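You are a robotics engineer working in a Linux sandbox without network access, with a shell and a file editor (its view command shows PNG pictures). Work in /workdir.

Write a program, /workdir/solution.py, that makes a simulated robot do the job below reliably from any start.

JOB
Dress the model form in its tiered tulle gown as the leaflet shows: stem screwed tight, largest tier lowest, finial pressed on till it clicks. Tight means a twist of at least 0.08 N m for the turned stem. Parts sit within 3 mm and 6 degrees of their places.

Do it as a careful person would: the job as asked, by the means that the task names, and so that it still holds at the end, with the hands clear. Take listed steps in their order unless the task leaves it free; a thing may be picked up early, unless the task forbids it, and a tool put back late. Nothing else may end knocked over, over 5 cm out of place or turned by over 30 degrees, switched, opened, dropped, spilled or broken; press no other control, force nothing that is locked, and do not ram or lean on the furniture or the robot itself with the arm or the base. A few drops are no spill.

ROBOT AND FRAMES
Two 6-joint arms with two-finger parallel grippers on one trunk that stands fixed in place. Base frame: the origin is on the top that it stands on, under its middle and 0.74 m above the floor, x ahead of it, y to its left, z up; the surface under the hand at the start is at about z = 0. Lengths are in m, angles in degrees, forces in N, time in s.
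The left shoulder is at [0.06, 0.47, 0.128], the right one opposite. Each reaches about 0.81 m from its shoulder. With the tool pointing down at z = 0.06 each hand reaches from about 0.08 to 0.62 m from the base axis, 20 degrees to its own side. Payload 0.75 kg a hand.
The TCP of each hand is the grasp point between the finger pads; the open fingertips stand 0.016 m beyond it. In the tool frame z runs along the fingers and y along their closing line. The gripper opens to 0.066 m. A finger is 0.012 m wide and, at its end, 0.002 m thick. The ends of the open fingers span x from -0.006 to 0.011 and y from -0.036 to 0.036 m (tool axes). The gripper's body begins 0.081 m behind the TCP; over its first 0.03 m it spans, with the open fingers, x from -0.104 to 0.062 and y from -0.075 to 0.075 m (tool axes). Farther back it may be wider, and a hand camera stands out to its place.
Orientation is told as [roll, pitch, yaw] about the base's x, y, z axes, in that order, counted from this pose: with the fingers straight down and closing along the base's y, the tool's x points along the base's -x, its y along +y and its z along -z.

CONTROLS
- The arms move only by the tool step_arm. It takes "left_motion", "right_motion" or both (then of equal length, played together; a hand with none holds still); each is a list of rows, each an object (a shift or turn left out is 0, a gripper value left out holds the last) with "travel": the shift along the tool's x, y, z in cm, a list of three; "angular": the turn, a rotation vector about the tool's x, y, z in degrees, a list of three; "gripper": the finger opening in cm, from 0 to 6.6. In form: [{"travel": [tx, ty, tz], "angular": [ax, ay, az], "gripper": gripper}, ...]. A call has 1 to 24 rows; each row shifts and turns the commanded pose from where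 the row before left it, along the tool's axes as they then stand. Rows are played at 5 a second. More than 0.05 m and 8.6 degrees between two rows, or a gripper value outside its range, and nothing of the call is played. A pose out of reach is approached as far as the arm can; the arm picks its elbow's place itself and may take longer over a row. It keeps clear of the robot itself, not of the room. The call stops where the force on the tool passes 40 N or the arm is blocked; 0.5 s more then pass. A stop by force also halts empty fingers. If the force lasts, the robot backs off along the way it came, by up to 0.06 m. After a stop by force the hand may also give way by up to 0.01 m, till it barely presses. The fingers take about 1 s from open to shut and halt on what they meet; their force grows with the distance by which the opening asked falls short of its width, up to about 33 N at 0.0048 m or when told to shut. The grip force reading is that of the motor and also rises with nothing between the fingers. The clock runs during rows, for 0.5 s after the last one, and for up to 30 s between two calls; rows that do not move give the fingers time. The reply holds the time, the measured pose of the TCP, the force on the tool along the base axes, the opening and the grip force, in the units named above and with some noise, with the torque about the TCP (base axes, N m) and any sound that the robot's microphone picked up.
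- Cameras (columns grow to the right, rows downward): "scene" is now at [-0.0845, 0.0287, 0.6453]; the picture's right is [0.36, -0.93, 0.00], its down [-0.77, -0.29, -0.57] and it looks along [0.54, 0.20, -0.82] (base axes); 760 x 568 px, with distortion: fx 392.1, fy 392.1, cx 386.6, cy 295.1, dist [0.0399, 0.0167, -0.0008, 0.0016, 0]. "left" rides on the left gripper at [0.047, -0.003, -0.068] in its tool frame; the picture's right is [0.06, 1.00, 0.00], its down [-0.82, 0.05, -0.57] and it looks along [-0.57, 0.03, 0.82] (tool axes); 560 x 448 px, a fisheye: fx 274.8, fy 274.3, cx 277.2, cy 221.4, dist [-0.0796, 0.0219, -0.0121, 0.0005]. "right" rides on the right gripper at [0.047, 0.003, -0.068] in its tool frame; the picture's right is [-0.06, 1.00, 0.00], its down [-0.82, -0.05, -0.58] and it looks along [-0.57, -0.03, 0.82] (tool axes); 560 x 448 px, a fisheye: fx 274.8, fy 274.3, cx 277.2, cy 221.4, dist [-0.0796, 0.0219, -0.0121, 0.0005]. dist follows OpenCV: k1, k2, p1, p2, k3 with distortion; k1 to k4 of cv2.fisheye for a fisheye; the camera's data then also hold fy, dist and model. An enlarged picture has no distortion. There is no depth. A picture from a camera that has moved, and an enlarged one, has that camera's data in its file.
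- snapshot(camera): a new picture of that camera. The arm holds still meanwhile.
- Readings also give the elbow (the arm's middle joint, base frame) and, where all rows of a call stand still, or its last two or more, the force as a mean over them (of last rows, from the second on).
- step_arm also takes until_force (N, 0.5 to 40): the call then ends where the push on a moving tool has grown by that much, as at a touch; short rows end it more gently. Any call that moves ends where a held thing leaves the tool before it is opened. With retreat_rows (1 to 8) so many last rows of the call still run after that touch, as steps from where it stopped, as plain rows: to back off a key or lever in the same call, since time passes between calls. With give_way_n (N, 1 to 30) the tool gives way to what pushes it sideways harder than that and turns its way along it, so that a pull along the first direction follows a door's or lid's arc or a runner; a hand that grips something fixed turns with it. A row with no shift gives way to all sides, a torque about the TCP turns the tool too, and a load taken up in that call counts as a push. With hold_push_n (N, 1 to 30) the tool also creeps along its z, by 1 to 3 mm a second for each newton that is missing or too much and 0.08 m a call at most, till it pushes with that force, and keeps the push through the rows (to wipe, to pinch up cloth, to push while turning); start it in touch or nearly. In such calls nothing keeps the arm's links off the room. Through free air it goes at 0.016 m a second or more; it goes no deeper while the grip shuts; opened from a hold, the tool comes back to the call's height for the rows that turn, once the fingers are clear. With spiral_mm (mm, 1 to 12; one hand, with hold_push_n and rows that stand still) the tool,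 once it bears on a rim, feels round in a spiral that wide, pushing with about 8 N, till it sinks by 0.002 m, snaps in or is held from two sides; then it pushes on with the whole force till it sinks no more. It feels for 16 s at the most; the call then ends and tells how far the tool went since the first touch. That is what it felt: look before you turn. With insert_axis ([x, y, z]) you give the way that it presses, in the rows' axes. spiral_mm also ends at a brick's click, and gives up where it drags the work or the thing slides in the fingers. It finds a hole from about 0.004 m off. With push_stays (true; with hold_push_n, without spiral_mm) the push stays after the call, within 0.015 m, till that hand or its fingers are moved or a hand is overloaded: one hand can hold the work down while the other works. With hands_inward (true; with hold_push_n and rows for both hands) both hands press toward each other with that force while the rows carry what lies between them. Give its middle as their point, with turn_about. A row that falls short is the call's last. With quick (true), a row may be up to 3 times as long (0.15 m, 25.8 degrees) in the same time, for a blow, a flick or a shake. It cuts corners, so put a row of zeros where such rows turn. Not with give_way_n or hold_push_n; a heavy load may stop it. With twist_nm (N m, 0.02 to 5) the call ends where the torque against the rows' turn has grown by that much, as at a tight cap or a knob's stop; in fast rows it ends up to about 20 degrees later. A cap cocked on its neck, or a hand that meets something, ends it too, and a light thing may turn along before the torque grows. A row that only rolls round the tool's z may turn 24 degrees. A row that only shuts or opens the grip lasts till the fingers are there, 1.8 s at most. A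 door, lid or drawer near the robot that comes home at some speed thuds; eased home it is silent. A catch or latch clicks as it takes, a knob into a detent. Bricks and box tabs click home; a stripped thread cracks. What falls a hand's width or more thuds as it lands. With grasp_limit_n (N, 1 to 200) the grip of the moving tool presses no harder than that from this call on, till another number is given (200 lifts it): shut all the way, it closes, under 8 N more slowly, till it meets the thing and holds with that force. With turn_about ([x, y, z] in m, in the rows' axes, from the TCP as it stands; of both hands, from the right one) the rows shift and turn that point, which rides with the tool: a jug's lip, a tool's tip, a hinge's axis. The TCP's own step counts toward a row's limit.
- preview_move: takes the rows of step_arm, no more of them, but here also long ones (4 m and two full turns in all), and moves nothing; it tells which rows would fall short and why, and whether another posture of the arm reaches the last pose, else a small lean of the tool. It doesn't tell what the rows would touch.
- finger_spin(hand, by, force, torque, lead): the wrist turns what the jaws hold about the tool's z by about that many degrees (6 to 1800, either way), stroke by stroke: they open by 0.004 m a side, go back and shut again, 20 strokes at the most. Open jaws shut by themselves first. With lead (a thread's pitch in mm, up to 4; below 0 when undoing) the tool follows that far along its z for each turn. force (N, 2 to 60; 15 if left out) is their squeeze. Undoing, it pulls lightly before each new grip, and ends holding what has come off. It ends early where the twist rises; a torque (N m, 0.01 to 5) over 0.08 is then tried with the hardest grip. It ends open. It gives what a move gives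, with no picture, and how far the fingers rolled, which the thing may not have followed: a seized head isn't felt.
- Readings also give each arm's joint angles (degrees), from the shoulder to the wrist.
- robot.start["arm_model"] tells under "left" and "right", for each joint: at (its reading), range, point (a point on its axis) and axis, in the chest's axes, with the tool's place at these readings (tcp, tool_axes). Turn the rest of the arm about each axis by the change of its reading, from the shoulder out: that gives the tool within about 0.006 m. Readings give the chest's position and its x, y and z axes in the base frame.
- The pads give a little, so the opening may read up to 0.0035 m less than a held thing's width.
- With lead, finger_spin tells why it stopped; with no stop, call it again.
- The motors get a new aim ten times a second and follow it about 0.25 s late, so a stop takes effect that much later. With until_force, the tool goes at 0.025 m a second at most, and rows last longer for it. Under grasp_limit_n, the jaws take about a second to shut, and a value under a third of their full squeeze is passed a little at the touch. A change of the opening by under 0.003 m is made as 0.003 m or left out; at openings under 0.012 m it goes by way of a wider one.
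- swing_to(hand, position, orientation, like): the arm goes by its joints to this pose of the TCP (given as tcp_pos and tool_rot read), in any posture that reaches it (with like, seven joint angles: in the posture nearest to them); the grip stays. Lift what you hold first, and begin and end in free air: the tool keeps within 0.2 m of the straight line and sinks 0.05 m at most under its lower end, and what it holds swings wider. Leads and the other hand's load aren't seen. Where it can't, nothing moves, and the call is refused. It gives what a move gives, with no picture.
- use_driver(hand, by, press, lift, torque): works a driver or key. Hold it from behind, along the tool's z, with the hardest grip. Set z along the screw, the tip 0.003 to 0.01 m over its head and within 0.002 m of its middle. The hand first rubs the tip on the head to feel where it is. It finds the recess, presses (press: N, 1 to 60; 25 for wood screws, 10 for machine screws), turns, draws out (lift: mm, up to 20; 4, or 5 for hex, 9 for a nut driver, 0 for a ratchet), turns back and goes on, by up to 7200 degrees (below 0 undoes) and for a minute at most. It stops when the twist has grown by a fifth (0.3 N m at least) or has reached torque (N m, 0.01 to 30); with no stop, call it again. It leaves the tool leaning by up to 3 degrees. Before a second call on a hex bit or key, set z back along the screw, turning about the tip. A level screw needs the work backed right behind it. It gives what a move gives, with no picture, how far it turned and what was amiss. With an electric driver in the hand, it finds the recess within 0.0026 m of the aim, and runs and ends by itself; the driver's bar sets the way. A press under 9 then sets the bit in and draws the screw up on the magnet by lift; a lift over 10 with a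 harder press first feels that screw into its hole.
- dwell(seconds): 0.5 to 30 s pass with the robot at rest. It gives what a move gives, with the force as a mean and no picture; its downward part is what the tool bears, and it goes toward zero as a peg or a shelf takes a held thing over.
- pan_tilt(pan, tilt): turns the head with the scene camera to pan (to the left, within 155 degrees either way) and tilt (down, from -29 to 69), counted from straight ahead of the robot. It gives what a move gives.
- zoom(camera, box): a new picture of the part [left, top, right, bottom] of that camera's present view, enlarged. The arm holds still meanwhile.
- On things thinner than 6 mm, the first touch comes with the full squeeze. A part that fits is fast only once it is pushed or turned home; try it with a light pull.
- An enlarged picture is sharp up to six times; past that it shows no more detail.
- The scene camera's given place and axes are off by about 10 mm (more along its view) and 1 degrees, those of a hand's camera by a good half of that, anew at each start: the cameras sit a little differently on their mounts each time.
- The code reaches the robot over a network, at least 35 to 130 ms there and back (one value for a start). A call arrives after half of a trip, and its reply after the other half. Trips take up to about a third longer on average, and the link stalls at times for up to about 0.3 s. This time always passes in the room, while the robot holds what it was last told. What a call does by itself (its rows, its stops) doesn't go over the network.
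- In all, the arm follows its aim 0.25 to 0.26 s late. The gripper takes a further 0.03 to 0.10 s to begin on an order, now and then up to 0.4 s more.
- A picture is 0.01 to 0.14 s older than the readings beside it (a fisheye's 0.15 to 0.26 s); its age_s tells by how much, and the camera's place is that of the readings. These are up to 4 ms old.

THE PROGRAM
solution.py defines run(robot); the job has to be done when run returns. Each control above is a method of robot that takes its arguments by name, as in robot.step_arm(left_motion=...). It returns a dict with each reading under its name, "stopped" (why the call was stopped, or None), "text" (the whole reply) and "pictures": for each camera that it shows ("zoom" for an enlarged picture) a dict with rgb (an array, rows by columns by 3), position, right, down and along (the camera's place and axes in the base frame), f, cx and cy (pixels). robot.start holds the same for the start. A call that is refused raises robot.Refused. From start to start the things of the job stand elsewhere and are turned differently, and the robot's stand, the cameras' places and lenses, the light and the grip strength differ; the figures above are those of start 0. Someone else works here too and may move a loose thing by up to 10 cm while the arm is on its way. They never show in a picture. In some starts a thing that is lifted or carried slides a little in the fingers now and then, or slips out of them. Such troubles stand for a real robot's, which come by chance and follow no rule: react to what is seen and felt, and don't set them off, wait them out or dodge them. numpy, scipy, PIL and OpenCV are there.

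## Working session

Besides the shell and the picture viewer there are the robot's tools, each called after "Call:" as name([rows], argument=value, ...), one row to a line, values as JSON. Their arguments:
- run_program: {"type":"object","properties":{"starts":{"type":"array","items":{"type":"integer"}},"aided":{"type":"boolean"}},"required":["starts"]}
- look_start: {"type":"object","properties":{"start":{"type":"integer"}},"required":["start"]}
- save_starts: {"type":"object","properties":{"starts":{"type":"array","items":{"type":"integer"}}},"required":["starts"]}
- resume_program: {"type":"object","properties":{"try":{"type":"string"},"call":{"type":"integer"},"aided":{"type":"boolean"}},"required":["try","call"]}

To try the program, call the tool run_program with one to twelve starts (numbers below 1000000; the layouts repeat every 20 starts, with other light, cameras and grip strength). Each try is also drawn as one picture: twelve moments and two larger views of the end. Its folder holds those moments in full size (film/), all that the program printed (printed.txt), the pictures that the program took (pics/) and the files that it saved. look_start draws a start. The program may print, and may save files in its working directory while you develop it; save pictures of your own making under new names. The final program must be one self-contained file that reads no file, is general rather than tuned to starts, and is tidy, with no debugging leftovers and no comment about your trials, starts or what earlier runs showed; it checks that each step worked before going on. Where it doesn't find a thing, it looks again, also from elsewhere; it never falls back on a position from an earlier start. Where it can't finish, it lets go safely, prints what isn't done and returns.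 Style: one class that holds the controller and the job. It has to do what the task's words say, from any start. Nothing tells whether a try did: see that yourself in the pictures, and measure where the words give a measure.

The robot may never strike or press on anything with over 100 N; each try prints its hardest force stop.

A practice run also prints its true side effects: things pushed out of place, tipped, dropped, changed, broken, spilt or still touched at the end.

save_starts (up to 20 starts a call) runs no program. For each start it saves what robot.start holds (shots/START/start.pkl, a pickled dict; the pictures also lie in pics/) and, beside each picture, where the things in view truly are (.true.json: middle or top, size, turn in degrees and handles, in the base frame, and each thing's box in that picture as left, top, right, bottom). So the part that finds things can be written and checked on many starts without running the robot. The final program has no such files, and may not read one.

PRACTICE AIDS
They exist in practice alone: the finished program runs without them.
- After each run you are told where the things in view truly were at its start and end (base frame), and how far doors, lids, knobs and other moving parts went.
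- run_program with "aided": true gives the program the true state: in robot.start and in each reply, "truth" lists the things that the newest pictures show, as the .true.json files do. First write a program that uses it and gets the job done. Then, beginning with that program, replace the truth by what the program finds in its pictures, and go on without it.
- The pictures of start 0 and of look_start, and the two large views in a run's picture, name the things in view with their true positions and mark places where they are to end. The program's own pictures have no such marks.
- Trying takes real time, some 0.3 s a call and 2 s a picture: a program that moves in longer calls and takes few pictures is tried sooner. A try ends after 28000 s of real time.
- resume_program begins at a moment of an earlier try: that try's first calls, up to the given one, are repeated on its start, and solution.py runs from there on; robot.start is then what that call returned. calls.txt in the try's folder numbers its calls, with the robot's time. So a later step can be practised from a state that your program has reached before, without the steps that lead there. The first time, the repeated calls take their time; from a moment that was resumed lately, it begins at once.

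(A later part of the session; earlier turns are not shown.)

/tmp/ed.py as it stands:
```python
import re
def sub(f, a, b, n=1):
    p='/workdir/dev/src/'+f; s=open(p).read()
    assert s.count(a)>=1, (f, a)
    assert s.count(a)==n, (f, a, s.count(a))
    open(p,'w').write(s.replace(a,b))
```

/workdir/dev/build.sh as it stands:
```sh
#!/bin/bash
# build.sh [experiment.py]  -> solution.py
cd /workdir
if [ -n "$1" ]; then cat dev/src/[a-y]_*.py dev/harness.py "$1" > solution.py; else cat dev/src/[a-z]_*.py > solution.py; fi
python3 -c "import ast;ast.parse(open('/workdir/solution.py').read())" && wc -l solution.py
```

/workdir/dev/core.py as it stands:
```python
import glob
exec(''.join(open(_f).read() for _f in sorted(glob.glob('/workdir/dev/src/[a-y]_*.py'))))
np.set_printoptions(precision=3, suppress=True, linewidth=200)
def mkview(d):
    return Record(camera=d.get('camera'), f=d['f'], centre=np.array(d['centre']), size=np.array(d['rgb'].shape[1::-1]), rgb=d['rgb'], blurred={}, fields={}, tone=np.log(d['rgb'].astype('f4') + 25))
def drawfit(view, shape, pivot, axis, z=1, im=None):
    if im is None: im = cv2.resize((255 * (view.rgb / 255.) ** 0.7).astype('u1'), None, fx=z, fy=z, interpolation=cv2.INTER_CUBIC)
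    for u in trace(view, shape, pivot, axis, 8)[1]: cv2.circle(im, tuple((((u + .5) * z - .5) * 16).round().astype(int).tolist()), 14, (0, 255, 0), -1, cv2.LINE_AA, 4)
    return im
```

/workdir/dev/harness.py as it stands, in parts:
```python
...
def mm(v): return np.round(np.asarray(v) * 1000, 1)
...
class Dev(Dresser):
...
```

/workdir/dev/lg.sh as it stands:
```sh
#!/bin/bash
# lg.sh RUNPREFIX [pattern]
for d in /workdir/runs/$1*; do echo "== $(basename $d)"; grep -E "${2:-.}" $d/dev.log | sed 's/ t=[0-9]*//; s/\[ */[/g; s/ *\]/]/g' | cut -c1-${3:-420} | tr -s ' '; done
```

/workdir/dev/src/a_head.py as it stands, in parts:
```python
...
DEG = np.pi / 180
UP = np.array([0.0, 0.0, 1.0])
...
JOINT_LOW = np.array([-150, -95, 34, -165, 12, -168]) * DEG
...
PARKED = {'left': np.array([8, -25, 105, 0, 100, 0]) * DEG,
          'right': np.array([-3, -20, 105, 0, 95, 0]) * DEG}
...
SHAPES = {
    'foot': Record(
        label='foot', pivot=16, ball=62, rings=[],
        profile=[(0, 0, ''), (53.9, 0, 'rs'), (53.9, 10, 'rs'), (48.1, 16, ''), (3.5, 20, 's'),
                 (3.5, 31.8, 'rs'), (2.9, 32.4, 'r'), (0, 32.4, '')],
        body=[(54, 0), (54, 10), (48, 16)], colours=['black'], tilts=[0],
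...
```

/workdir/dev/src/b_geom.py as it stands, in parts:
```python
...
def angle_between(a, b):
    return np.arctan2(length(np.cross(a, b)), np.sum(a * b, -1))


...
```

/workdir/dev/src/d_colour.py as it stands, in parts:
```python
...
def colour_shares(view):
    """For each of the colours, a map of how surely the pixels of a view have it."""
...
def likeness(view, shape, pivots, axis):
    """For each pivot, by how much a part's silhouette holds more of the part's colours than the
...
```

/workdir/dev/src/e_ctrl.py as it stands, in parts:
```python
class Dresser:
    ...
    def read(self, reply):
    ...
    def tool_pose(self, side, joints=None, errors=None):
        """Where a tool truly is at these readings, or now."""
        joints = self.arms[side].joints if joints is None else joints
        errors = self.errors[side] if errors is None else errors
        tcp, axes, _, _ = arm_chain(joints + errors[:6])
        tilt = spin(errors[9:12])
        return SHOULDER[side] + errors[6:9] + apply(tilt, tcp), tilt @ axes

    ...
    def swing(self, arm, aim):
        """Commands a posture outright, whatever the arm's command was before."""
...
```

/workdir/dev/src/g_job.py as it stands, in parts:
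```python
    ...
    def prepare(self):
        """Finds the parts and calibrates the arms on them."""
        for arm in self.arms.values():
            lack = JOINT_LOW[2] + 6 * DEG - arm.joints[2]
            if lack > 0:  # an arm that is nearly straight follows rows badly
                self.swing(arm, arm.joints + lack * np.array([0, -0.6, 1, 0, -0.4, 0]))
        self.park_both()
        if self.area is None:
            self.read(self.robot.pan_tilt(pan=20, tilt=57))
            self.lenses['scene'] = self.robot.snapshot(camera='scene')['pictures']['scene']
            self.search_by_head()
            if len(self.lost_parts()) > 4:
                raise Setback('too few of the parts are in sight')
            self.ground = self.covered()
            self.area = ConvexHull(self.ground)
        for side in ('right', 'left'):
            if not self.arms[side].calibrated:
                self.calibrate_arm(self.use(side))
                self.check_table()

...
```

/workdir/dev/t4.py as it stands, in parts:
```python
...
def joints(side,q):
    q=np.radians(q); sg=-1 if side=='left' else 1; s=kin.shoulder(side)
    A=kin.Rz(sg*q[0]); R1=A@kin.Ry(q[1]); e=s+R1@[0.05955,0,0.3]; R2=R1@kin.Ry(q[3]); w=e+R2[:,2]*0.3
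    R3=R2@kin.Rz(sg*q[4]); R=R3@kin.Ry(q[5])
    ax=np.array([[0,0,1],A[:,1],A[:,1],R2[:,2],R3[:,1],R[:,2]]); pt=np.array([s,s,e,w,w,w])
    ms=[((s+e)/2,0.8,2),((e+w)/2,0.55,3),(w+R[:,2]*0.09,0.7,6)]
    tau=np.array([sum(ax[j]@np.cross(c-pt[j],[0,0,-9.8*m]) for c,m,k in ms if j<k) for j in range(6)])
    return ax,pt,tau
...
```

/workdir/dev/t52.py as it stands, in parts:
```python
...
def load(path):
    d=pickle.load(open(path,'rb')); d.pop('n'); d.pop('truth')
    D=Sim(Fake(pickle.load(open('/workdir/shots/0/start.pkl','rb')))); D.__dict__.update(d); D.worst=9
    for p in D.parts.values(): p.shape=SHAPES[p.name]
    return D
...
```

Call:
run_program(starts=[180,168,77,9])

```text
start 180: the program ran to its end; ended at 18 s after 10 calls; force stops 0; side effects: none; picture: runs/054_start180/film.png
truly, at the start (base frame, m): model form foot middle [0.288, 0.11, 0.017], turned -93.0 degrees; hoop cage middle [0.185, -0.145, 0.038], turned 103.0 degrees; largest tulle tier middle [0.391, 0.477, 0.056], turned -140.0 degrees; large tulle tier middle [0.442, 0.234, 0.046], turned 90.0 degrees; medium tulle tier middle [0.421, -0.079, 0.04], turned -79.0 degrees; small tulle tier middle [0.444, 0.072, 0.033], turned 84.0 degrees; satin sash middle [0.279, 0.29, 0.014], turned 141.0 degrees; model bodice middle [0.134, 0.168, 0.04], turned 169.0 degrees; neck ruff middle [0.18, 0.36, 0.006], turned 26.0 degrees; pearl choker middle [0.125, 0.066, 0.004], turned -38.0 degrees; turned stem middle [0.263, 0.007, 0.014], turned 19.0 degrees; neck finial middle [0.199, 0.258, 0.01], turned -110.0 degrees; double bearing middle [0.295, -0.25, 0.015], turned -90.0 degrees; half bearing middle [0.22, -0.25, 0.008], turned -90.0 degrees; double bearing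 middle [0.295, -0.306, 0.015], turned -90.0 degrees; chalk cartridge middle [0.395, 0.635, 0.022], turned 90.0 degrees
truly, at the end (base frame, m): model form foot middle [0.288, 0.11, 0.017], turned -93.0 degrees; hoop cage middle [0.185, -0.145, 0.038], turned 103.0 degrees; largest tulle tier middle [0.391, 0.477, 0.056], turned -140.0 degrees; large tulle tier middle [0.442, 0.234, 0.046], turned 90.0 degrees; medium tulle tier middle [0.421, -0.079, 0.04], turned -79.0 degrees; small tulle tier middle [0.444, 0.072, 0.033], turned 84.0 degrees; satin sash middle [0.279, 0.29, 0.014], turned 141.0 degrees; model bodice middle [0.134, 0.168, 0.04], turned 169.0 degrees; neck ruff middle [0.18, 0.36, 0.006], turned 26.0 degrees; pearl choker middle [0.125, 0.066, 0.004], turned -38.0 degrees; turned stem middle [0.263, 0.007, 0.014], turned 19.0 degrees; neck finial middle [0.199, 0.258, 0.01], turned -110.0 degrees; fluter yoke middle [0.39, -0.325, 0.014], turned -90.0 degrees; double bearing middle [0.295, -0.306, 0.015], turned -90.0 degrees; rubber buffer middle [0.295, -0.362, 0.007], turned -90.0 degrees; double bearing middle [0.295, -0.25, 0.015], turned -90.0 degrees
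swing right [289.6  11.3 212.6] [282.6  -3.4 226.2] [ 64.5  33.6  40.    0.  106.8  64.4] [ 64.5  45.   19.8   0.  117.7  64.4] [64.5, 53.8, 0.0, 2.0, 0.1, 126.7, 64.4]
left [ 0.1 -0.1  0.3 -0.4  0.   0.1] [-0.13  0.03 -0.19  0.41 -0.04 -0.06]
right [-0.2  0.5  0.   0.1  0.  -0.2] [ 0.   -0.54  0.06 -0.01 -0.01  0.  ]
swing left [320.5 659.4 313.5] [320.3 660.  313.7] [ 17.9 -15.   94.8  30.4  90.   59.9] [ 18.  -14.7  94.9  30.   90.   60.2] [-18.0, -14.7, 0.0, 94.9, -30.1, 90.0, -60.3]
swing right [ 379.7 -329.4  286.7] [ 379.8 -330.2  286.9] [  7.  -10.5  95.1  30.   85.   60. ] [  7.1 -10.4  95.8  29.8  84.9  60.4] [7.2, -10.4, 0.0, 95.8, 29.8, 84.9, 60.3]

start 168: the program ran to its end; ended at 17 s after 10 calls; force stops 0; side effects: none; picture: runs/054_start168/film.png
truly, at the start (base frame, m): model form foot middle [0.31, 0.155, 0.017], turned -97.0 degrees; hoop cage middle [0.139, -0.038, 0.038], turned 38.0 degrees; largest tulle tier middle [0.398, 0.558, 0.056], turned 93.0 degrees; large tulle tier middle [0.399, 0.328, 0.046], turned 87.0 degrees; medium tulle tier middle [0.402, -0.017, 0.04], turned 34.0 degrees; small tulle tier middle [0.455, 0.164, 0.033], turned 95.0 degrees; satin sash middle [0.119, 0.198, 0.014], turned 166.0 degrees; model bodice middle [0.164, 0.59, 0.04], turned -4.0 degrees; neck ruff middle [0.197, 0.42, 0.006], turned 50.0 degrees; pearl choker middle [0.205, 0.095, 0.004], turned -58.0 degrees; turned stem middle [0.186, 0.285, 0.014], turned -76.0 degrees; neck finial middle [0.262, 0.261, 0.01], turned 79.0 degrees; double bearing middle [0.295, -0.15, 0.015], turned -90.0 degrees; half bearing middle [0.22, -0.15, 0.008], turned -90.0 degrees; double bearing middle [0.295, -0.206, 0.015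], turned -90.0 degrees; half bearing middle [0.22, -0.206, 0.008], turned -90.0 degrees
truly, at the end (base frame, m): model form foot middle [0.31, 0.155, 0.017], turned -97.0 degrees; hoop cage middle [0.139, -0.038, 0.038], turned 38.0 degrees; largest tulle tier middle [0.398, 0.558, 0.056], turned 93.0 degrees; large tulle tier middle [0.399, 0.328, 0.046], turned 87.0 degrees; medium tulle tier middle [0.402, -0.017, 0.04], turned 34.0 degrees; small tulle tier middle [0.455, 0.164, 0.033], turned 95.0 degrees; satin sash middle [0.119, 0.198, 0.014], turned 166.0 degrees; model bodice middle [0.164, 0.59, 0.04], turned -4.0 degrees; neck ruff middle [0.197, 0.42, 0.006], turned 50.0 degrees; pearl choker middle [0.205, 0.095, 0.004], turned -58.0 degrees; turned stem middle [0.186, 0.285, 0.014], turned -76.0 degrees; neck finial middle [0.262, 0.261, 0.01], turned 79.0 degrees; feed block middle [0.445, -0.4, 0.027], turned -90.0 degrees; rubber buffer middle [0.295, -0.318, 0.007], turned -90.0 degrees; fluter yoke middle [0.39, -0.225, 0.014], turned -90.0 degrees; rubber buffer middle [0.295, -0.262, 0.007], turned -90.0 degrees
swing right [289.4  11.5 211. ] [277.5 -13.9 206.2] [ 64.5  33.7  40.    0.  107.   64.3] [ 64.5  36.3  39.9   0.1 107.1  64.4] [64.5, 36.3, 0.0, 40.1, 0.1, 107.1, 64.4]
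left [ 0.3  0.3 -0.2  0.1  0.3  0.1] [-0.27 -0.25  0.22  0.   -0.26 -0.  ]
right [-0.1  0.6  0.1 -0.3  0.2 -0.2] [ 0.   -0.63  0.02  0.08 -0.28  0.  ]
swing left [319.6 657.5 314.1] [319.7 658.1 313.2] [ 17.7 -15.3  95.2  30.   89.7  60. ] [ 17.9 -15.2  95.4  29.7  89.7  60.1] [-17.9, -15.3, 0.0, 95.5, -29.7, 89.6, -60.1]
swing right [ 381.9 -330.3  288.8] [ 382.  -330.2  289. ] [  7.  -10.6  95.   30.1  84.7  60. ] [  7.1 -10.2  95.2  29.8  85.   60.2] [7.1, -10.2, 0.0, 95.3, 29.9, 85.0, 60.2]

start 77: the program ran to its end; ended at 17 s after 10 calls; force stops 0; side effects: none; picture: runs/054_start77/film.png
truly, at the start (base frame, m): model form foot middle [0.284, 0.057, 0.017], turned -88.0 degrees; hoop cage middle [0.219, -0.125, 0.038], turned -52.0 degrees; largest tulle tier middle [0.363, 0.459, 0.056], turned -121.0 degrees; large tulle tier middle [0.431, 0.251, 0.046], turned 90.0 degrees; medium tulle tier middle [0.401, -0.136, 0.04], turned -111.0 degrees; small tulle tier middle [0.423, 0.056, 0.033], turned -11.0 degrees; satin sash middle [0.126, 0.007, 0.014], turned -14.0 degrees; model bodice middle [0.077, 0.186, 0.04], turned -71.0 degrees; neck ruff middle [0.308, 0.25, 0.006], turned -175.0 degrees; pearl choker middle [0.292, 0.144, 0.004], turned 171.0 degrees; turned stem middle [0.214, 0.256, 0.014], turned 154.0 degrees; neck finial middle [0.2, 0.491, 0.01], turned -109.0 degrees; double bearing middle [0.295, -0.25, 0.015], turned -90.0 degrees; half bearing middle [0.22, -0.25, 0.008], turned -90.0 degrees; chalk cartridge middle [0.395, 0.635, 0.022], turned 90.0 degrees; gown leaflet middle [0.629, 0.195, 0.133], turned -90.0 degrees
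truly, at the end (base frame, m): model form foot middle [0.284, 0.057, 0.017], turned -88.0 degrees; hoop cage middle [0.219, -0.125, 0.038], turned -52.0 degrees; largest tulle tier middle [0.363, 0.459, 0.056], turned -121.0 degrees; large tulle tier middle [0.431, 0.251, 0.046], turned 90.0 degrees; medium tulle tier middle [0.401, -0.136, 0.04], turned -111.0 degrees; small tulle tier middle [0.423, 0.056, 0.033], turned -11.0 degrees; satin sash middle [0.126, 0.007, 0.014], turned -14.0 degrees; model bodice middle [0.077, 0.186, 0.04], turned -71.0 degrees; neck ruff middle [0.308, 0.25, 0.006], turned -175.0 degrees; pearl choker middle [0.292, 0.144, 0.004], turned 171.0 degrees; turned stem middle [0.214, 0.256, 0.014], turned 154.0 degrees; neck finial middle [0.2, 0.491, 0.01], turned -109.0 degrees; fluter yoke middle [0.39, -0.325, 0.014], turned -90.0 degrees; double bearing middle [0.295, -0.306, 0.015], turned -90.0 degrees; rubber buffer middle [0.295, -0.362, 0.007], turned -90.0 degrees; double bearing middle [0.295, -0.25, 0.015], turned -90.0 degrees
swing right [289.3  10.8 213.2] [278.2 -11.7 206.3] [ 64.5  33.8  40.    0.  106.7  64.4] [ 64.5  36.3  39.9   0.  106.5  64.4] [64.5, 36.3, 0.0, 40.0, 0.1, 106.4, 64.4]
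left [ 0.1  0.3 -0.5 -0.2  0.1  0.1] [-0.04 -0.24  0.47  0.   -0.02 -0.11]
right [-0.   0.9  0.4  0.  -0.2  0.2] [-0.02 -0.93 -0.23  0.    0.19 -0.22]
swing left [319.1 657.9 310.8] [318.9 658.2 310.8] [ 18.  -15.2  95.5  30.   90.   59.9] [ 18.2 -15.2  95.7  29.3  89.6  60.1] [-18.2, -15.2, 0.0, 95.8, -29.4, 89.6, -60.1]
swing right [ 379.  -332.1  290.2] [ 379.2 -332.   290.5] [  7.  -10.9  94.8  30.   85.2  59.8] [  6.7 -10.7  95.5  30.   85.5  59.6] [6.7, -10.7, 0.0, 95.6, 30.0, 85.4, 59.5]

start 9: the program ran to its end; ended at 17 s after 9 calls; force stops 0; side effects: none; picture: runs/054_start9/film.png
truly, at the start (base frame, m): model form foot middle [0.327, 0.033, 0.017], turned -60.0 degrees; hoop cage middle [0.138, -0.095, 0.038], turned -51.0 degrees; largest tulle tier middle [0.42, 0.467, 0.056], turned -179.0 degrees; large tulle tier middle [0.406, 0.266, 0.046], turned 88.0 degrees; medium tulle tier middle [0.466, -0.168, 0.04], turned -174.0 degrees; small tulle tier middle [0.465, 0.08, 0.033], turned 90.0 degrees; satin sash middle [0.204, 0.209, 0.014], turned 142.0 degrees; model bodice middle [0.165, 0.05, 0.04], turned -38.0 degrees; neck ruff middle [0.26, 0.425, 0.006], turned 114.0 degrees; pearl choker middle [0.282, -0.161, 0.004], turned -129.0 degrees; turned stem middle [0.336, 0.138, 0.014], turned -94.0 degrees; neck finial middle [0.132, 0.214, 0.01], turned -148.0 degrees; double bearing middle [0.295, -0.25, 0.015], turned -90.0 degrees; half bearing middle [0.22, -0.25, 0.008], turned -90.0 degrees; double bearing middle [0.295, -0.306, 0.015], turned -90.0 degrees; fluter yoke middle [0.39, -0.325, 0.014], turned -90.0 degrees
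truly, at the end (base frame, m): model form foot middle [0.327, 0.033, 0.017], turned -60.0 degrees; hoop cage middle [0.138, -0.095, 0.038], turned -51.0 degrees; largest tulle tier middle [0.42, 0.467, 0.056], turned -179.0 degrees; large tulle tier middle [0.406, 0.266, 0.046], turned 88.0 degrees; medium tulle tier middle [0.466, -0.168, 0.04], turned -174.0 degrees; small tulle tier middle [0.465, 0.08, 0.033], turned 90.0 degrees; satin sash middle [0.204, 0.209, 0.014], turned 142.0 degrees; model bodice middle [0.165, 0.05, 0.04], turned -38.0 degrees; neck ruff middle [0.26, 0.425, 0.006], turned 114.0 degrees; pearl choker middle [0.282, -0.161, 0.004], turned -129.0 degrees; turned stem middle [0.336, 0.138, 0.014], turned -94.0 degrees; neck finial middle [0.132, 0.214, 0.01], turned -148.0 degrees; fluter yoke middle [0.39, -0.325, 0.014], turned -90.0 degrees; double bearing middle [0.295, -0.306, 0.015], turned -90.0 degrees; rubber buffer middle [0.295, -0.362, 0.007], turned -90.0 degrees; double bearing middle [0.295, -0.25, 0.015], turned -90.0 degrees
swing right [352.5 -35.1 213.5] [345.1 -45.5 194.1] [ 56.1  34.9  40.   -0.1 105.8  56. ] [ 56.1  37.6  40.1   0.  105.8  56.1] [56.1, 37.6, 0.0, 40.1, 0.0, 105.7, 56.0]
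left [ 1.1  0.1  0.3 -0.9 -0.3  0.9] [-1.07 -0.12 -0.27  0.79  0.28 -0.92]
right [-0.5  0.7  0.3  0.1 -0.  -0.6] [ 0.15 -0.8  -0.19 -0.06  0.01  0.24]
swing left [319.9 656.8 312.2] [320.4 656.5 312.6] [ 16.9 -15.1  94.7  30.8  90.3  59.1] [ 17.2 -15.   95.4  30.4  90.2  59.6] [-17.2, -14.9, 0.0, 95.4, -30.4, 90.2, -59.6]
swing right [ 381.  -329.9  289.4] [ 381.1 -329.8  289.6] [  7.1 -10.8  94.8  29.9  85.   60.2] [  7.2 -10.4  95.3  29.7  85.   60.3] [7.2, -10.4, 0.0, 95.3, 29.7, 85.0, 60.2]
```

```bash
cd /workdir; cat runs/054_start180/calls.txt; cat runs/054_start180/dev.log | cut -c1-300; python3 - <<'E'
import numpy as np
np.set_printoptions(precision=1, suppress=True, linewidth=200)
for l in open('/workdir/runs/054_start180/moves.txt'):
    v=np.array(l.split(),float); print(v[:4], *[np.degrees(v[4+6*k:10+6*k]) for k in (0,1,3,4,5)], v[-3:])
E
```

```text
1 1.4 s swing_to
2 6.8 s step_arm
3 7.8 s step_arm
4 9.6 s step_arm
5 10.7 s pan_tilt
6 10.8 s snapshot
7 13.3 s step_arm
8 14.1 s swing_to
9 16.7 s step_arm
10 17.5 s swing_to
[1 t=1] PRINT swing right [289.6  11.3 212.6] [282.6  -3.4 226.2] [ 64.5  33.6  40.    0.  106.8  64.4] [ 64.5  45.   19.8   0.  117.7  64.4] [64.5, 53.8, 0.0, 2.0, 0.1, 126.7, 64.4]
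[6 t=11] PRINT left [ 0.1 -0.1  0.3 -0.4  0.   0.1] [-0.13  0.03 -0.19  0.41 -0.04 -0.06]
[6 t=11] PRINT right [-0.2  0.5  0.   0.1  0.  -0.2] [ 0.   -0.54  0.06 -0.01 -0.01  0.  ]
[8 t=14] PRINT swing left [320.5 659.4 313.5] [320.3 660.  313.7] [ 17.9 -15.   94.8  30.4  90.   59.9] [ 18.  -14.7  94.9  30.   90.   60.2] [-18.0, -14.7, 0.0, 94.9, -30.1, 90.0, -60.3]
[10 t=18] PRINT swing right [ 379.7 -329.4  286.7] [ 379.8 -330.2  286.9] [  7.  -10.5  95.1  30.   85.   60. ] [  7.1 -10.4  95.8  29.8  84.9  60.4] [7.2, -10.4, 0.0, 95.8, 29.8, 84.9, 60.3]
[ 3.  0.  0. 17.] [ 64.5  45.   19.8   0.  117.7  64.4] [ 64.5  33.6  40.    0.  106.8  64.4] [ -3. -20. 105.   0.  95.   0.] [ -3.2 -20.8 105.3  -0.1  94.8  -0.2] [ -3.2 -19.4 104.9   0.1  95.   -0.2] [ 3.1 -0.1  2.4]
[4. 1. 0. 1.] [-20.2 -20.7 102.6   0.1  98.5 -20. ] [-20.1 -20.7 102.6   0.1  98.5 -20. ] [  8. -25. 105.   0. 100.   0.] [  8.2 -25.6 105.3  -0.2 100.2   0.2] [  8.1 -25.  105.2  -0.4 100.    0.1] [2.7 0.6 1.6]
[7. 1. 0. 1.] [  8.1 -25.1 105.3  -0.4 100.    0.1] [  8.2 -25.6 105.3  -0.2 100.2   0.2] [ 18. -15.  95.  30.  90.  60.] [ 18.1 -14.5  94.5  30.6  89.7  60.1] [ 18.  -14.7  94.9  29.8  90.1  60.3] [-2.6 -1.2 -2.1]
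[9. 0. 0. 1.] [ -3.3 -19.6 105.2   0.1  95.   -0.3] [ -3.2 -20.8 105.3  -0.1  94.8  -0.2] [  7. -10.  95.  30.  85.  60.] [  7.2 -10.1  94.7  30.1  84.8  60.2] [  7.3 -10.4  95.8  29.7  84.9  60.4] [-3.4 -0.3 -2.1]
```

View /workdir/runs/054_start180/film.png

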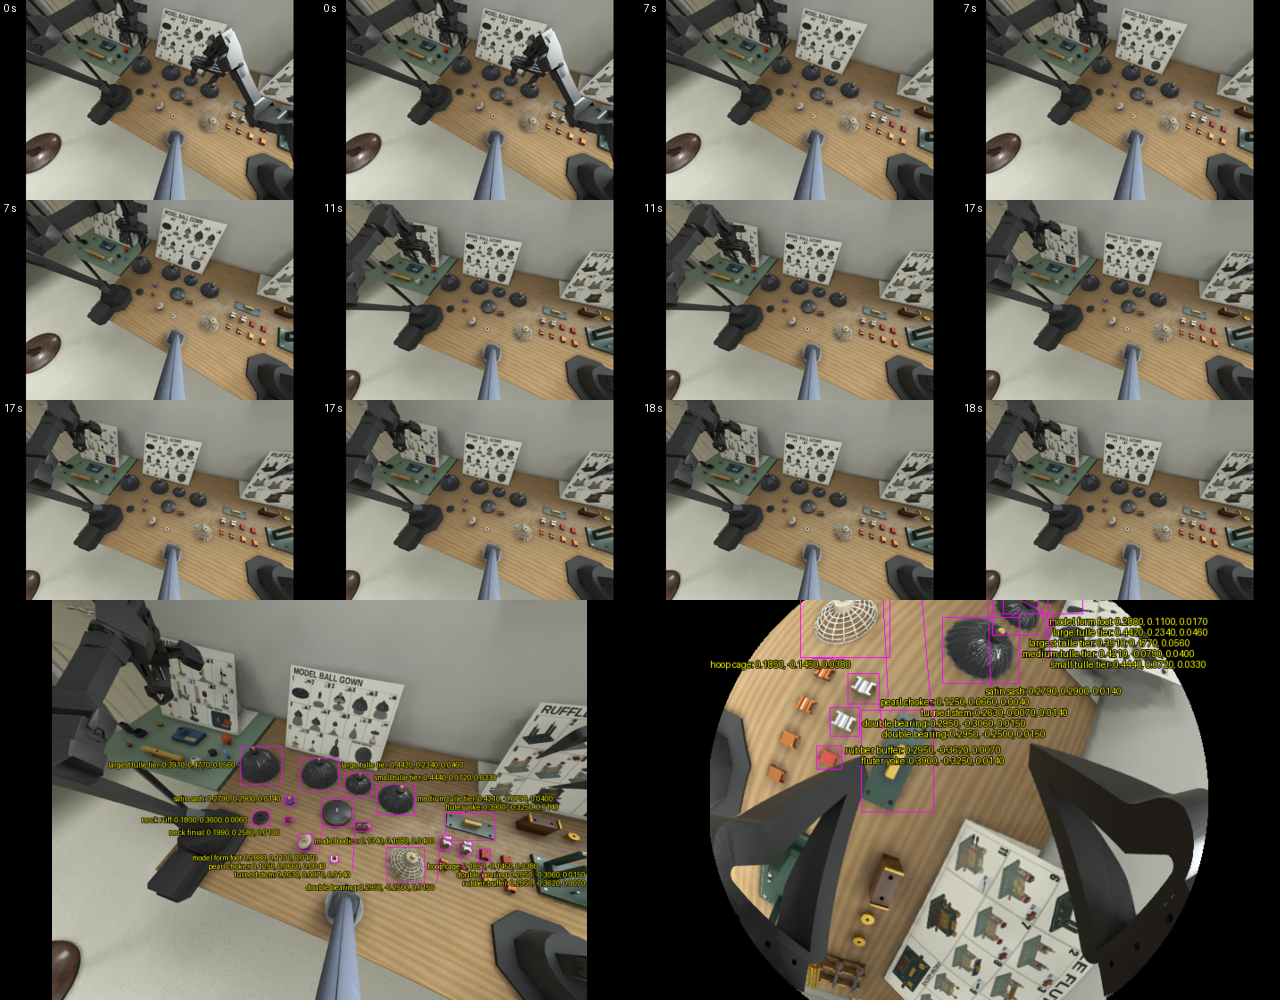

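```bash
cd /workdir/dev; cat > e51.py <<'E'
@guard
def run(robot):
    D = Dev(robot); arm = D.arms['right']
    D.swing(arm, PARKED['right'])
    print(mm(D.tool_pose('right')[0]), D.robot.last['right_joint angles'], D.robot.last['stopped'])
E
./build.sh dev/e51.py
```

```text
1897 solution.py
```

Call:
run_program(starts=[180])

```text
start 180: the program ran to its end; ended at 3 s after 1 calls; force stops 0; side effects: none; picture: runs/055_start180/film.png
truly, at the start (base frame, m): model form foot middle [0.288, 0.11, 0.017], turned -93.0 degrees; hoop cage middle [0.185, -0.145, 0.038], turned 103.0 degrees; largest tulle tier middle [0.391, 0.477, 0.056], turned -140.0 degrees; large tulle tier middle [0.442, 0.234, 0.046], turned 90.0 degrees; medium tulle tier middle [0.421, -0.079, 0.04], turned -79.0 degrees; small tulle tier middle [0.444, 0.072, 0.033], turned 84.0 degrees; satin sash middle [0.279, 0.29, 0.014], turned 141.0 degrees; model bodice middle [0.134, 0.168, 0.04], turned 169.0 degrees; neck ruff middle [0.18, 0.36, 0.006], turned 26.0 degrees; pearl choker middle [0.125, 0.066, 0.004], turned -38.0 degrees; turned stem middle [0.263, 0.007, 0.014], turned 19.0 degrees; neck finial middle [0.199, 0.258, 0.01], turned -110.0 degrees; double bearing middle [0.295, -0.25, 0.015], turned -90.0 degrees; half bearing middle [0.22, -0.25, 0.008], turned -90.0 degrees; double bearing middle [0.295, -0.306, 0.015], turned -90.0 degrees; chalk cartridge middle [0.395, 0.635, 0.022], turned 90.0 degrees
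truly, at the end (base frame, m): model form foot middle [0.288, 0.11, 0.017], turned -93.0 degrees; hoop cage middle [0.185, -0.145, 0.038], turned 103.0 degrees; largest tulle tier middle [0.391, 0.477, 0.056], turned -140.0 degrees; large tulle tier middle [0.442, 0.234, 0.046], turned 90.0 degrees; medium tulle tier middle [0.421, -0.079, 0.04], turned -79.0 degrees; small tulle tier middle [0.444, 0.072, 0.033], turned 84.0 degrees; satin sash middle [0.279, 0.29, 0.014], turned 141.0 degrees; model bodice middle [0.134, 0.168, 0.04], turned 169.0 degrees; neck ruff middle [0.18, 0.36, 0.006], turned 26.0 degrees; pearl choker middle [0.125, 0.066, 0.004], turned -38.0 degrees; turned stem middle [0.263, 0.007, 0.014], turned 19.0 degrees; neck finial middle [0.199, 0.258, 0.01], turned -110.0 degrees; rubber buffer middle [0.295, -0.418, 0.007], turned -90.0 degrees; feed block middle [0.445, -0.5, 0.027], turned -90.0 degrees; half bearing middle [0.22, -0.418, 0.008], turned -90.0 degrees; rubber buffer middle [0.295, -0.362, 0.007], turned -90.0 degrees
[ 314.8 -482.8  251.2] [-2.9, -18.7, 0.0, 104.9, 0.0, 95.1, -0.1] None
```

```bash
cd /workdir/dev; cat > /tmp/e2.py <<'E'
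exec(open('/tmp/ed.py').read())
sub('g_job.py', '''            lack = JOINT_LOW[2] + 6 * DEG - arm.joints[2]
            if lack > 0:  # an arm that is nearly straight follows rows badly
                self.swing(arm, arm.joints + lack * np.array([0, -0.6, 1, 0, -0.4, 0]))
''', '''            if arm.joints[2] < JOINT_LOW[2]:  # an arm that is nearly straight follows rows badly
                self.swing(arm, PARKED[arm.side])
''')
E
python3 /tmp/e2.py; ls /workdir/runs/052_start180/fits | grep ruff | grep -v -e pkl -e webp | tr '\n' ' '; cat mont.py | head -20; ./lg.sh 052_start180 . 260 | sed -n '/^\[80[0-9]/,/^\[91[0-9]/p' | head -70
```

```text
0040_scene_ruff.jpg 0826_left_ruff.jpg 0836_left_ruff.jpg 0844_left_ruff.jpg 0846_left_ruff.jpg 0857_scene_ruff.jpg 0865_left_ruff.jpg 0881_left_ruff.jpg 0883_left_ruff.jpg 0894_scene_ruff.jpg 0902_left_ruff.jpg 0914_left_ruff.jpg 0916_left_ruff.jpg 0927_scene_ruff.jpg 0935_left_ruff.jpg 0951_left_ruff.jpg 0953_left_ruff.jpg 0964_scene_ruff.jpg 0974_left_ruff.jpg 0988_left_ruff.jpg 0990_left_ruff.jpg 1001_scene_ruff.jpg 1010_left_ruff.jpg 1025_left_ruff.jpg 1027_left_ruff.jpg 1038_scene_ruff.jpg 1046_left_ruff.jpg 1060_left_ruff.jpg 1062_left_ruff.jpg 1073_scene_ruff.jpg 1081_left_ruff.jpg 1097_left_ruff.jpg 1099_left_ruff.jpg 1109_scene_ruff.jpg 1117_left_ruff.jpg 1132_left_ruff.jpg 1134_left_ruff.jpg 1144_scene_ruff.jpg 1152_left_ruff.jpg 1165_left_ruff.jpg 1167_left_ruff.jpg 1177_scene_ruff.jpg 1186_left_ruff.jpg 1198_left_ruff.jpg 1200_left_ruff.jpg 1211_scene_ruff.jpg 1220_left_ruff.jpg 1236_left_ruff.jpg 1238_left_ruff.jpg 1249_scene_ruff.jpg 1259_left_ruff.jpg import sys
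from PIL import Image, ImageDraw
def mont(files,out,cols,w,labels=True):
    ims=[Image.open(f).convert('RGB') for f in files]
    h=int(w*max(i.height/i.width for i in ims))
    rows=(len(ims)+cols-1)//cols
    M=Image.new('RGB',(cols*w,rows*h))
    for k,im in enumerate(ims):
        im=im.resize((w,int(w*im.height/im.width)),Image.LANCZOS)
        if labels: ImageDraw.Draw(im).text((3,3),'/'.join(files[k].split('/')[-3::2]),fill=(255,255,0))
        M.paste(im,((k%cols)*w,(k//cols)*h))
    M.save(out)
if __name__=='__main__':
    mont(sys.argv[4:],sys.argv[1],int(sys.argv[2]),int(sys.argv[3]))
[803] LOWER bodice left -0.4 1.6,1.1,30.0:1.4 1.0,1.3,21.7:2.2 0.1,-0.5,16.5:2.5 0.1,-1.2,13.8:2.3 0.0,0.3,12.2:2.5 0.7,0.3,10.1:2.8 0.6,0.3,9.9:4.8 -1.4,-0.2,5.6:2.4 -0.4,0.8,-0.4:1.9 -0.2,1.0,-0.5:3.1 0.0,0.7,-0.3:6.7 0.2,0.3,-0.4:7.1
[806] fit left bodice r10 pw 0.46 at [296.2 103.8 252.6] mv [-0.1 -0.5 -1.4] tilt 1.4 dt 1.4
[806] DONE bodice [296. 104.5 254.1] None
[807] CHECKPOINT ruff
[809] fit scene bodice r8 pw 0.56 at [293.3 103.7 256.2] mv [-2.7 -0.8 2.2] tilt 1.5 dt 1.5
[811] fit scene choker r4 pw 0.69 at [133.3 62. 2.7] mv [0.4 0.1 -1.3] tilt 0.2 dt 0.2
[824] MOVE ruff left from [191. 356. 7.] FORM [296. 104. 248.] lean 10.0 10.0 
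[826] fit left ruff r15 pw 0.51 at [191.4 356.2 7.7] mv [0.1 0.6 0.7] tilt 1.9 dt 1.9
[833] settle 0.8 z 7.3 1.4,-0.1,0.4:2 -1.1,0.8,-0.2:-0 -1.2,0.6,-0.1:0 -0.5,1.1,-0.3:-0 -1.0,-0.0,-0.3:-0 0.3,-0.3,0.4:-0
[836] fit left ruff r8 pw 0.60 at [190.6 357.2 32.2] mv [-0.1 0.2 0.9] tilt 0.3 dt 0.4
[836] picked load [1.1 -0.3 14.7] F [0.48 -0.12 -2.3] w 23.2 ff 19.2
 [837] step_arm NOTE heard: thud | stopped in row 17 (left hand): the held thing left the tool; the commanded pose is now the measured one
[837] PRINT Setback: the left arm stopped: stopped in row 17 (left hand): the held thing left the tool; the commanded pose is now the measured one
[842] CHECKPOINT ruff
[844] fit left ruff r20 pw 0.39 at [295.8 104.2 248.4] mv [0.2 -0.2 0.7] tilt 1.2 dt 1.2
[846] fit left ruff r20 pw 0.38 at [295.9 104.1 247.3] mv [0.3 -0.3 -0.4] tilt 0.5 dt 0.5
[847] fit scene bodice r8 pw 0.41 at [290.8 103.2 258.6] mv [-4.9 -1.2 4.7] tilt 2.0 dt 2.0
[850] fit scene choker r4 pw 0.68 at [133.5 62.1 2.1] mv [0.6 0.2 -1.9] tilt 0.2 dt 0.2
[856] guesses ruff 0 [(52, [284.0, 241.0, 7.0])]
[857] fit scene ruff r4 pw 0.54 at [284.6 240.9 6.3] mv [0.1 0. -0.7] tilt 1.3 dt 1.3
[863] MOVE ruff left from [284. 241. 7.] FORM [296. 104. 248.] lean -20.0 -20.0 
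[865] fit left ruff r15 pw 0.57 at [284.2 241.1 5.9] mv [0.1 0.5 -1.1] tilt 1.2 dt 1.2
[873] settle 0.8 z 6.5 0.3,-0.5,5.7:21 0.4,-0.7,5.8:9 0.3,-0.7,6.0:3 -1.2,0.8,6.2:-0 1.1,-0.3,8.2:-0 2.6,-0.4,7.8:1 0.3,-0.3,5.9:6
[875] PRINT Setback: the neck ruff is not in the fingers
[879] CHECKPOINT ruff
[881] fit left ruff r20 pw 0.38 at [295.3 105.3 248.8] mv [-0.1 1. 1.1] tilt 0.4 dt 0.4
[883] fit left ruff r20 pw 0.32 at [296.1 104. 246.8] mv [0.7 -0.4 -0.9] tilt 0.5 dt 0.5
[884] fit scene bodice r8 pw 0.55 at [293. 103.7 256.2] mv [-2.4 -0.6 2.3] tilt 1.4 dt 1.4
[887] fit scene choker r4 pw 0.70 at [133.4 62.2 2.4] mv [0.6 0.1 -1.6] tilt 0.2 dt 0.2
[893] guesses ruff 0 [(52, [285.0, 240.0, 7.0])]
[894] fit scene ruff r4 pw 0.54 at [285.2 239.9 6.4] mv [0.2 0.1 -0.6] tilt 1.2 dt 1.2
[900] MOVE ruff left from [285. 240. 7.] FORM [295. 104. 248.] lean -30.0 -30.0 
[902] fit left ruff r15 pw 0.65 at [284.8 239.5 6.9] mv [0. -0.2 -0.1] tilt 0.3 dt 0.3
[906] settle 0.8 z 5.5 0.3,-1.1,6.5:15 0.4,-1.3,6.7:7 -0.0,-0.2,6.2:-0
[908] PRINT Setback: the neck ruff is not in the fingers
[912] CHECKPOINT ruff
```

```bash
cd /workdir/dev; R=/workdir/runs/052_start180/fits; python3 - <<'E'
import cv2, numpy as np
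R='/workdir/runs/052_start180/fits/'
ims=[]
for n in ['0826_left','0836_left','0040_scene','0865_left','0902_left','0935_left','0974_left','0857_scene']:
    im=cv2.imread(R+n+'_ruff.raw.webp'); im=(255*(im/255.)**0.6).astype('u1'); im=cv2.resize(im,(440,340),interpolation=cv2.INTER_AREA); cv2.putText(im,n,(5,15),0,0.5,(0,255,255)); ims.append(im)
cv2.imwrite('/tmp/m.png',np.vstack([np.hstack(ims[:4]),np.hstack(ims[4:])]))
E
```

```text
(no output)
```

View /tmp/m.png

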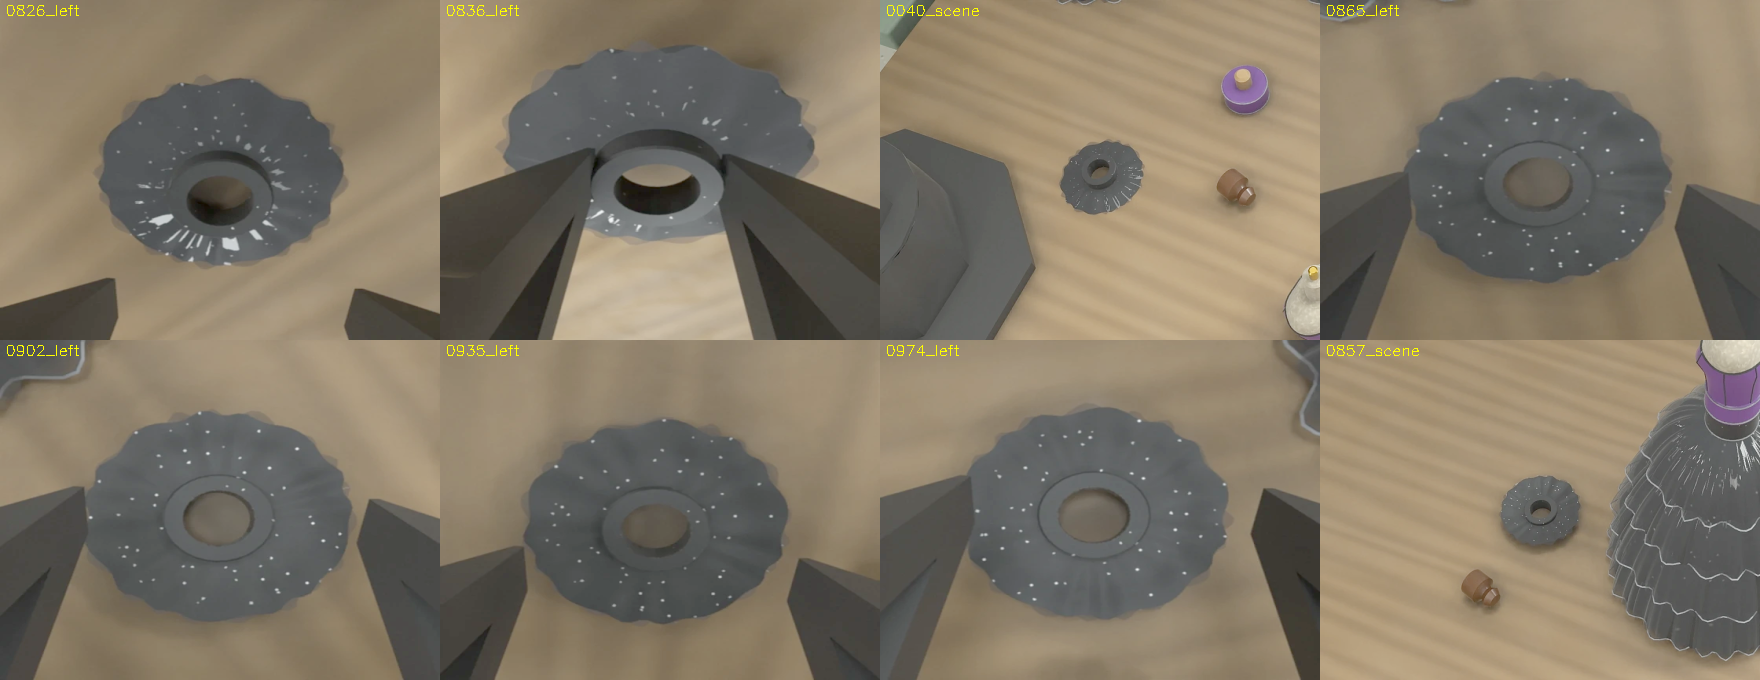

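```bash
cd /workdir/dev; cat t55.py; python3 t55.py | cut -c1-220
```

```text
import glob,re
for d in sorted(glob.glob('/workdir/runs/0*')):
    try: L=open(d+'/dev.log').read().split('\n')
    except: continue
    cur=None
    for i,l in enumerate(L):
        m=re.search(r'MOVE (\w+) (\w+)',l)
        if m: cur=m.group(1)
        if 'PRINT' in l and ('left the tool' in l or 'not in the fingers' in l):
            res='?'
            for k in L[i+1:i+400]:
                m=re.search(r'fit (\w+) %s r(\d+) pw ([\d.]+) at \[(.*?)\].*tilt ([\d.]+)'%cur,k)
                if m and m.group(2)=='4' and float(m.group(3))>.33: res=f'{m.group(1)} [{" ".join(m.group(4).split())}] tilt {m.group(5)}'; break
                if ' MOVE ' in k: res='next '+' '.join(k.split()[2:9]); break
                if 'nowhere' in k: res='NOWHERE'; break
            print(d[14:],cur,'drop' if 'left the' in l else 'gone',res)
029_start40 finial drop scene [267.2 492.5 10.9] tilt 97.4
029_start44 stem drop left [333.6 45.1 48.6] tilt 0.3
029_start53 stem drop left [316.3 92.8 48.3] tilt 0.2
034_start63 stem drop scene [294.6 69.1 53.7] tilt 0.3
034_start63 stem gone next MOVE stem left from [300. 70. 47.]
034_start66 medium drop scene [432.3 -147.4 64.8] tilt 0.2
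038_start78 sash drop scene [277. 231.1 14.] tilt 1.0
040_start80 largest drop scene [402.2 470.5 98.5] tilt 0.2
040_start80 choker drop scene [133.9 58.9 -2.6] tilt 0.3
040_start82 ruff gone scene [417.7 409.7 8.7] tilt 1.4
040_start83 sash gone scene [202.1 369.1 12.7] tilt 0.8
040_start92 sash drop scene [206.7 283. 13.1] tilt 0.9
040_start98 stem drop scene [356.5 355.3 15.3] tilt 90.5
040_start98 stem drop scene [206. 289.4 12.6] tilt 89.8
041_start110 finial drop scene [123.9 357. 5.8] tilt 108.0
041_start113 large gone scene [453.9 323.7 78.4] tilt 0.2
041_start114 sash gone scene [136.9 171.9 11.9] tilt 0.5
044_start122 small drop scene [474.7 68. 51.8] tilt 0.1
044_start123 cage drop scene [280.1 -119.3 57.5] tilt 0.1
044_start123 choker drop scene [459.1 157.8 4.1] tilt 0.3
044_start124 finial drop scene [280.7 470.4 9.6] tilt 89.3
044_start128 stem drop scene [213.2 165.9 15.6] tilt 90.0
044_start129 choker drop scene [160. 1.1 -0.2] tilt 0.3
045_start129 sash drop scene [202.4 215.5 14.5] tilt 0.8
045_start129 choker drop scene [287.2 -160.7 -0.2] tilt 0.6
045_start132 bodice gone next MOVE bodice left from [259. 582. 6.]
045_start132 bodice gone next MOVE bodice left from [259. 582. 6.]
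045_start135 ruff gone scene [263.5 515.3 6.9] tilt 1.7
046_start133 bodice drop scene [301.5 98. 256.7] tilt 1.3
046_start133 bodice drop scene [369.4 446.7 11.8] tilt 106.2
047_start151 finial drop scene [286.5 320.5 10.2] tilt 90.2
047_start152 bodice drop scene [249.1 576.5 11.8] tilt 108.8
048_start153 cage gone scene [219.7 -105.8 57.2] tilt 0.4
048_start154 stem drop scene [254.5 68.3 16.1] tilt 90.3
048_start154 finial drop scene [302.8 257. 9.] tilt 107.9
048_start162 medium drop scene [486.4 -94.6 65.9] tilt 0.1
048_start162 small drop scene [439.3 83.9 51.5] tilt 0.3
048_start192 stem drop scene [318.2 108.8 14.5] tilt 90.2
049_start164 finial drop scene [297.8 453.3 10.8] tilt 89.8
049_start168 stem drop scene [194.5 292.7 14.3] tilt 90.6
052_start179 ruff drop scene [176.4 304.6 10.4] tilt 1.3
052_start180 ruff drop scene [284.6 240.9 6.3] tilt 1.3
052_start180 ruff gone scene [285.2 239.9 6.4] tilt 1.2
052_start180 ruff gone scene [282.6 242.2 6.9] tilt 1.2
052_start180 ruff gone scene [274.8 241.1 5.2] tilt 1.4
052_start180 ruff gone scene [278.1 247.2 5.9] tilt 1.3
052_start180 ruff gone scene [278.9 247.2 5.] tilt 1.3
052_start180 ruff gone scene [278.6 249.2 5.6] tilt 1.2
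052_start180 ruff gone scene [275.1 259.4 6.] tilt 1.4
052_start180 ruff gone scene [275.3 260.5 7.3] tilt 1.4
052_start180 ruff gone scene [276.4 260.8 6.2] tilt 1.5
052_start180 ruff gone scene [275.7 256.6 5.2] tilt 1.6
052_start180 ruff gone scene [274.1 256.4 6.5] tilt 1.4
052_start180 ruff gone ?
052_start182 choker drop scene [269.9 327.6 0.6] tilt 0.2
052_start184 finial gone scene [199.6 505.8 10.2] tilt 89.2
052_start185 finial drop scene [461.6 241.9 8.5] tilt 90.0
052_start186 bodice drop scene [222.6 282. 66.1] tilt 0.5
```

```bash
cd /workdir/dev; cat > t58.py <<'E'
from core import *
import pickle
S = SHAPES['ruff']; O = Record(**{**vars(S), 'body': [(12, 0), (28, 10)]})
res = {}
for f in sorted(glob.glob('/workdir/runs/04[4-9]_*/fits/*_ruff.pkl') + glob.glob('/workdir/runs/052_*/fits/*_ruff.pkl')):
    d = pickle.load(open(f, 'rb'))
    if d['worn'] or not d['fit'] or d['fit']['power'] < 0.33: continue
    place, axes = d['pose']; p = place + axes @ d['fit']['pivot']
    if p[2] > 0.015: continue
    try: rgb = cv2.imread(f[:-4] + '.raw.webp')[..., ::-1].copy()
    except: continue
    v = mkview(dict(d['view'], rgb=rgb)); v.place, v.axes = place, axes; v.colours = colour_shares(v)
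    a, b = likeness(v, S, p, UP)[0], likeness(v, O, p, UP)[0]
    over = '052_start180' in f and int(f.split('/')[-1][:4]) > 840
    look = np.degrees(angle_between(p - place, -UP))
    res.setdefault((over, v.camera == 'scene'), []).append((b - a, a, look, f[14:]))
for k, r in res.items():
    r.sort(); print(k, len(r), np.percentile([x[0] for x in r], [0, 5, 50, 95, 100]))
    for x in (r[:4] if k[0] else r[-4:]): print('   ', np.round(x[:3], 2), x[3])
E
python3 t58.py
```

```text
(False, True) 72 [-0.4   -0.365 -0.314 -0.233 -0.221]
    [-0.23  0.94 25.13] 044_start124/fits/0021_scene_ruff.pkl
    [-0.22  0.95 26.36] 052_start184/fits/0022_scene_ruff.pkl
    [-0.22  0.94 27.64] 045_start134/fits/0021_scene_ruff.pkl
    [-0.22  0.94 26.07] 048_start154/fits/0021_scene_ruff.pkl
(False, False) 73 [-0.285 -0.263 -0.149  0.041  0.071]
    [ 0.04  0.79 12.69] 044_start122/fits/0730_left_ruff.pkl
    [ 0.05  0.78 12.79] 052_start182/fits/0694_left_ruff.pkl
    [0.06 0.87 6.54] 049_start174/fits/0546_left_ruff.pkl
    [ 0.07  0.82 11.67] 047_start151/fits/0772_left_ruff.pkl
(True, True) 12 [0.264 0.265 0.273 0.301 0.312]
    [ 0.26  0.54 33.54] 052_start180/fits/0964_scene_ruff.pkl
    [ 0.27  0.55 34.12] 052_start180/fits/1073_scene_ruff.pkl
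    [ 0.27  0.54 34.04] 052_start180/fits/0857_scene_ruff.pkl
    [ 0.27  0.54 34.06] 052_start180/fits/0894_scene_ruff.pkl
(True, False) 12 [0.195 0.203 0.308 0.36  0.377]
    [ 0.2   0.65 27.1 ] 052_start180/fits/1117_left_ruff.pkl
    [ 0.21  0.62 27.56] 052_start180/fits/1046_left_ruff.pkl
    [ 0.22  0.6  20.82] 052_start180/fits/1259_left_ruff.pkl
    [ 0.23  0.64 26.67] 052_start180/fits/1152_left_ruff.pkl
```

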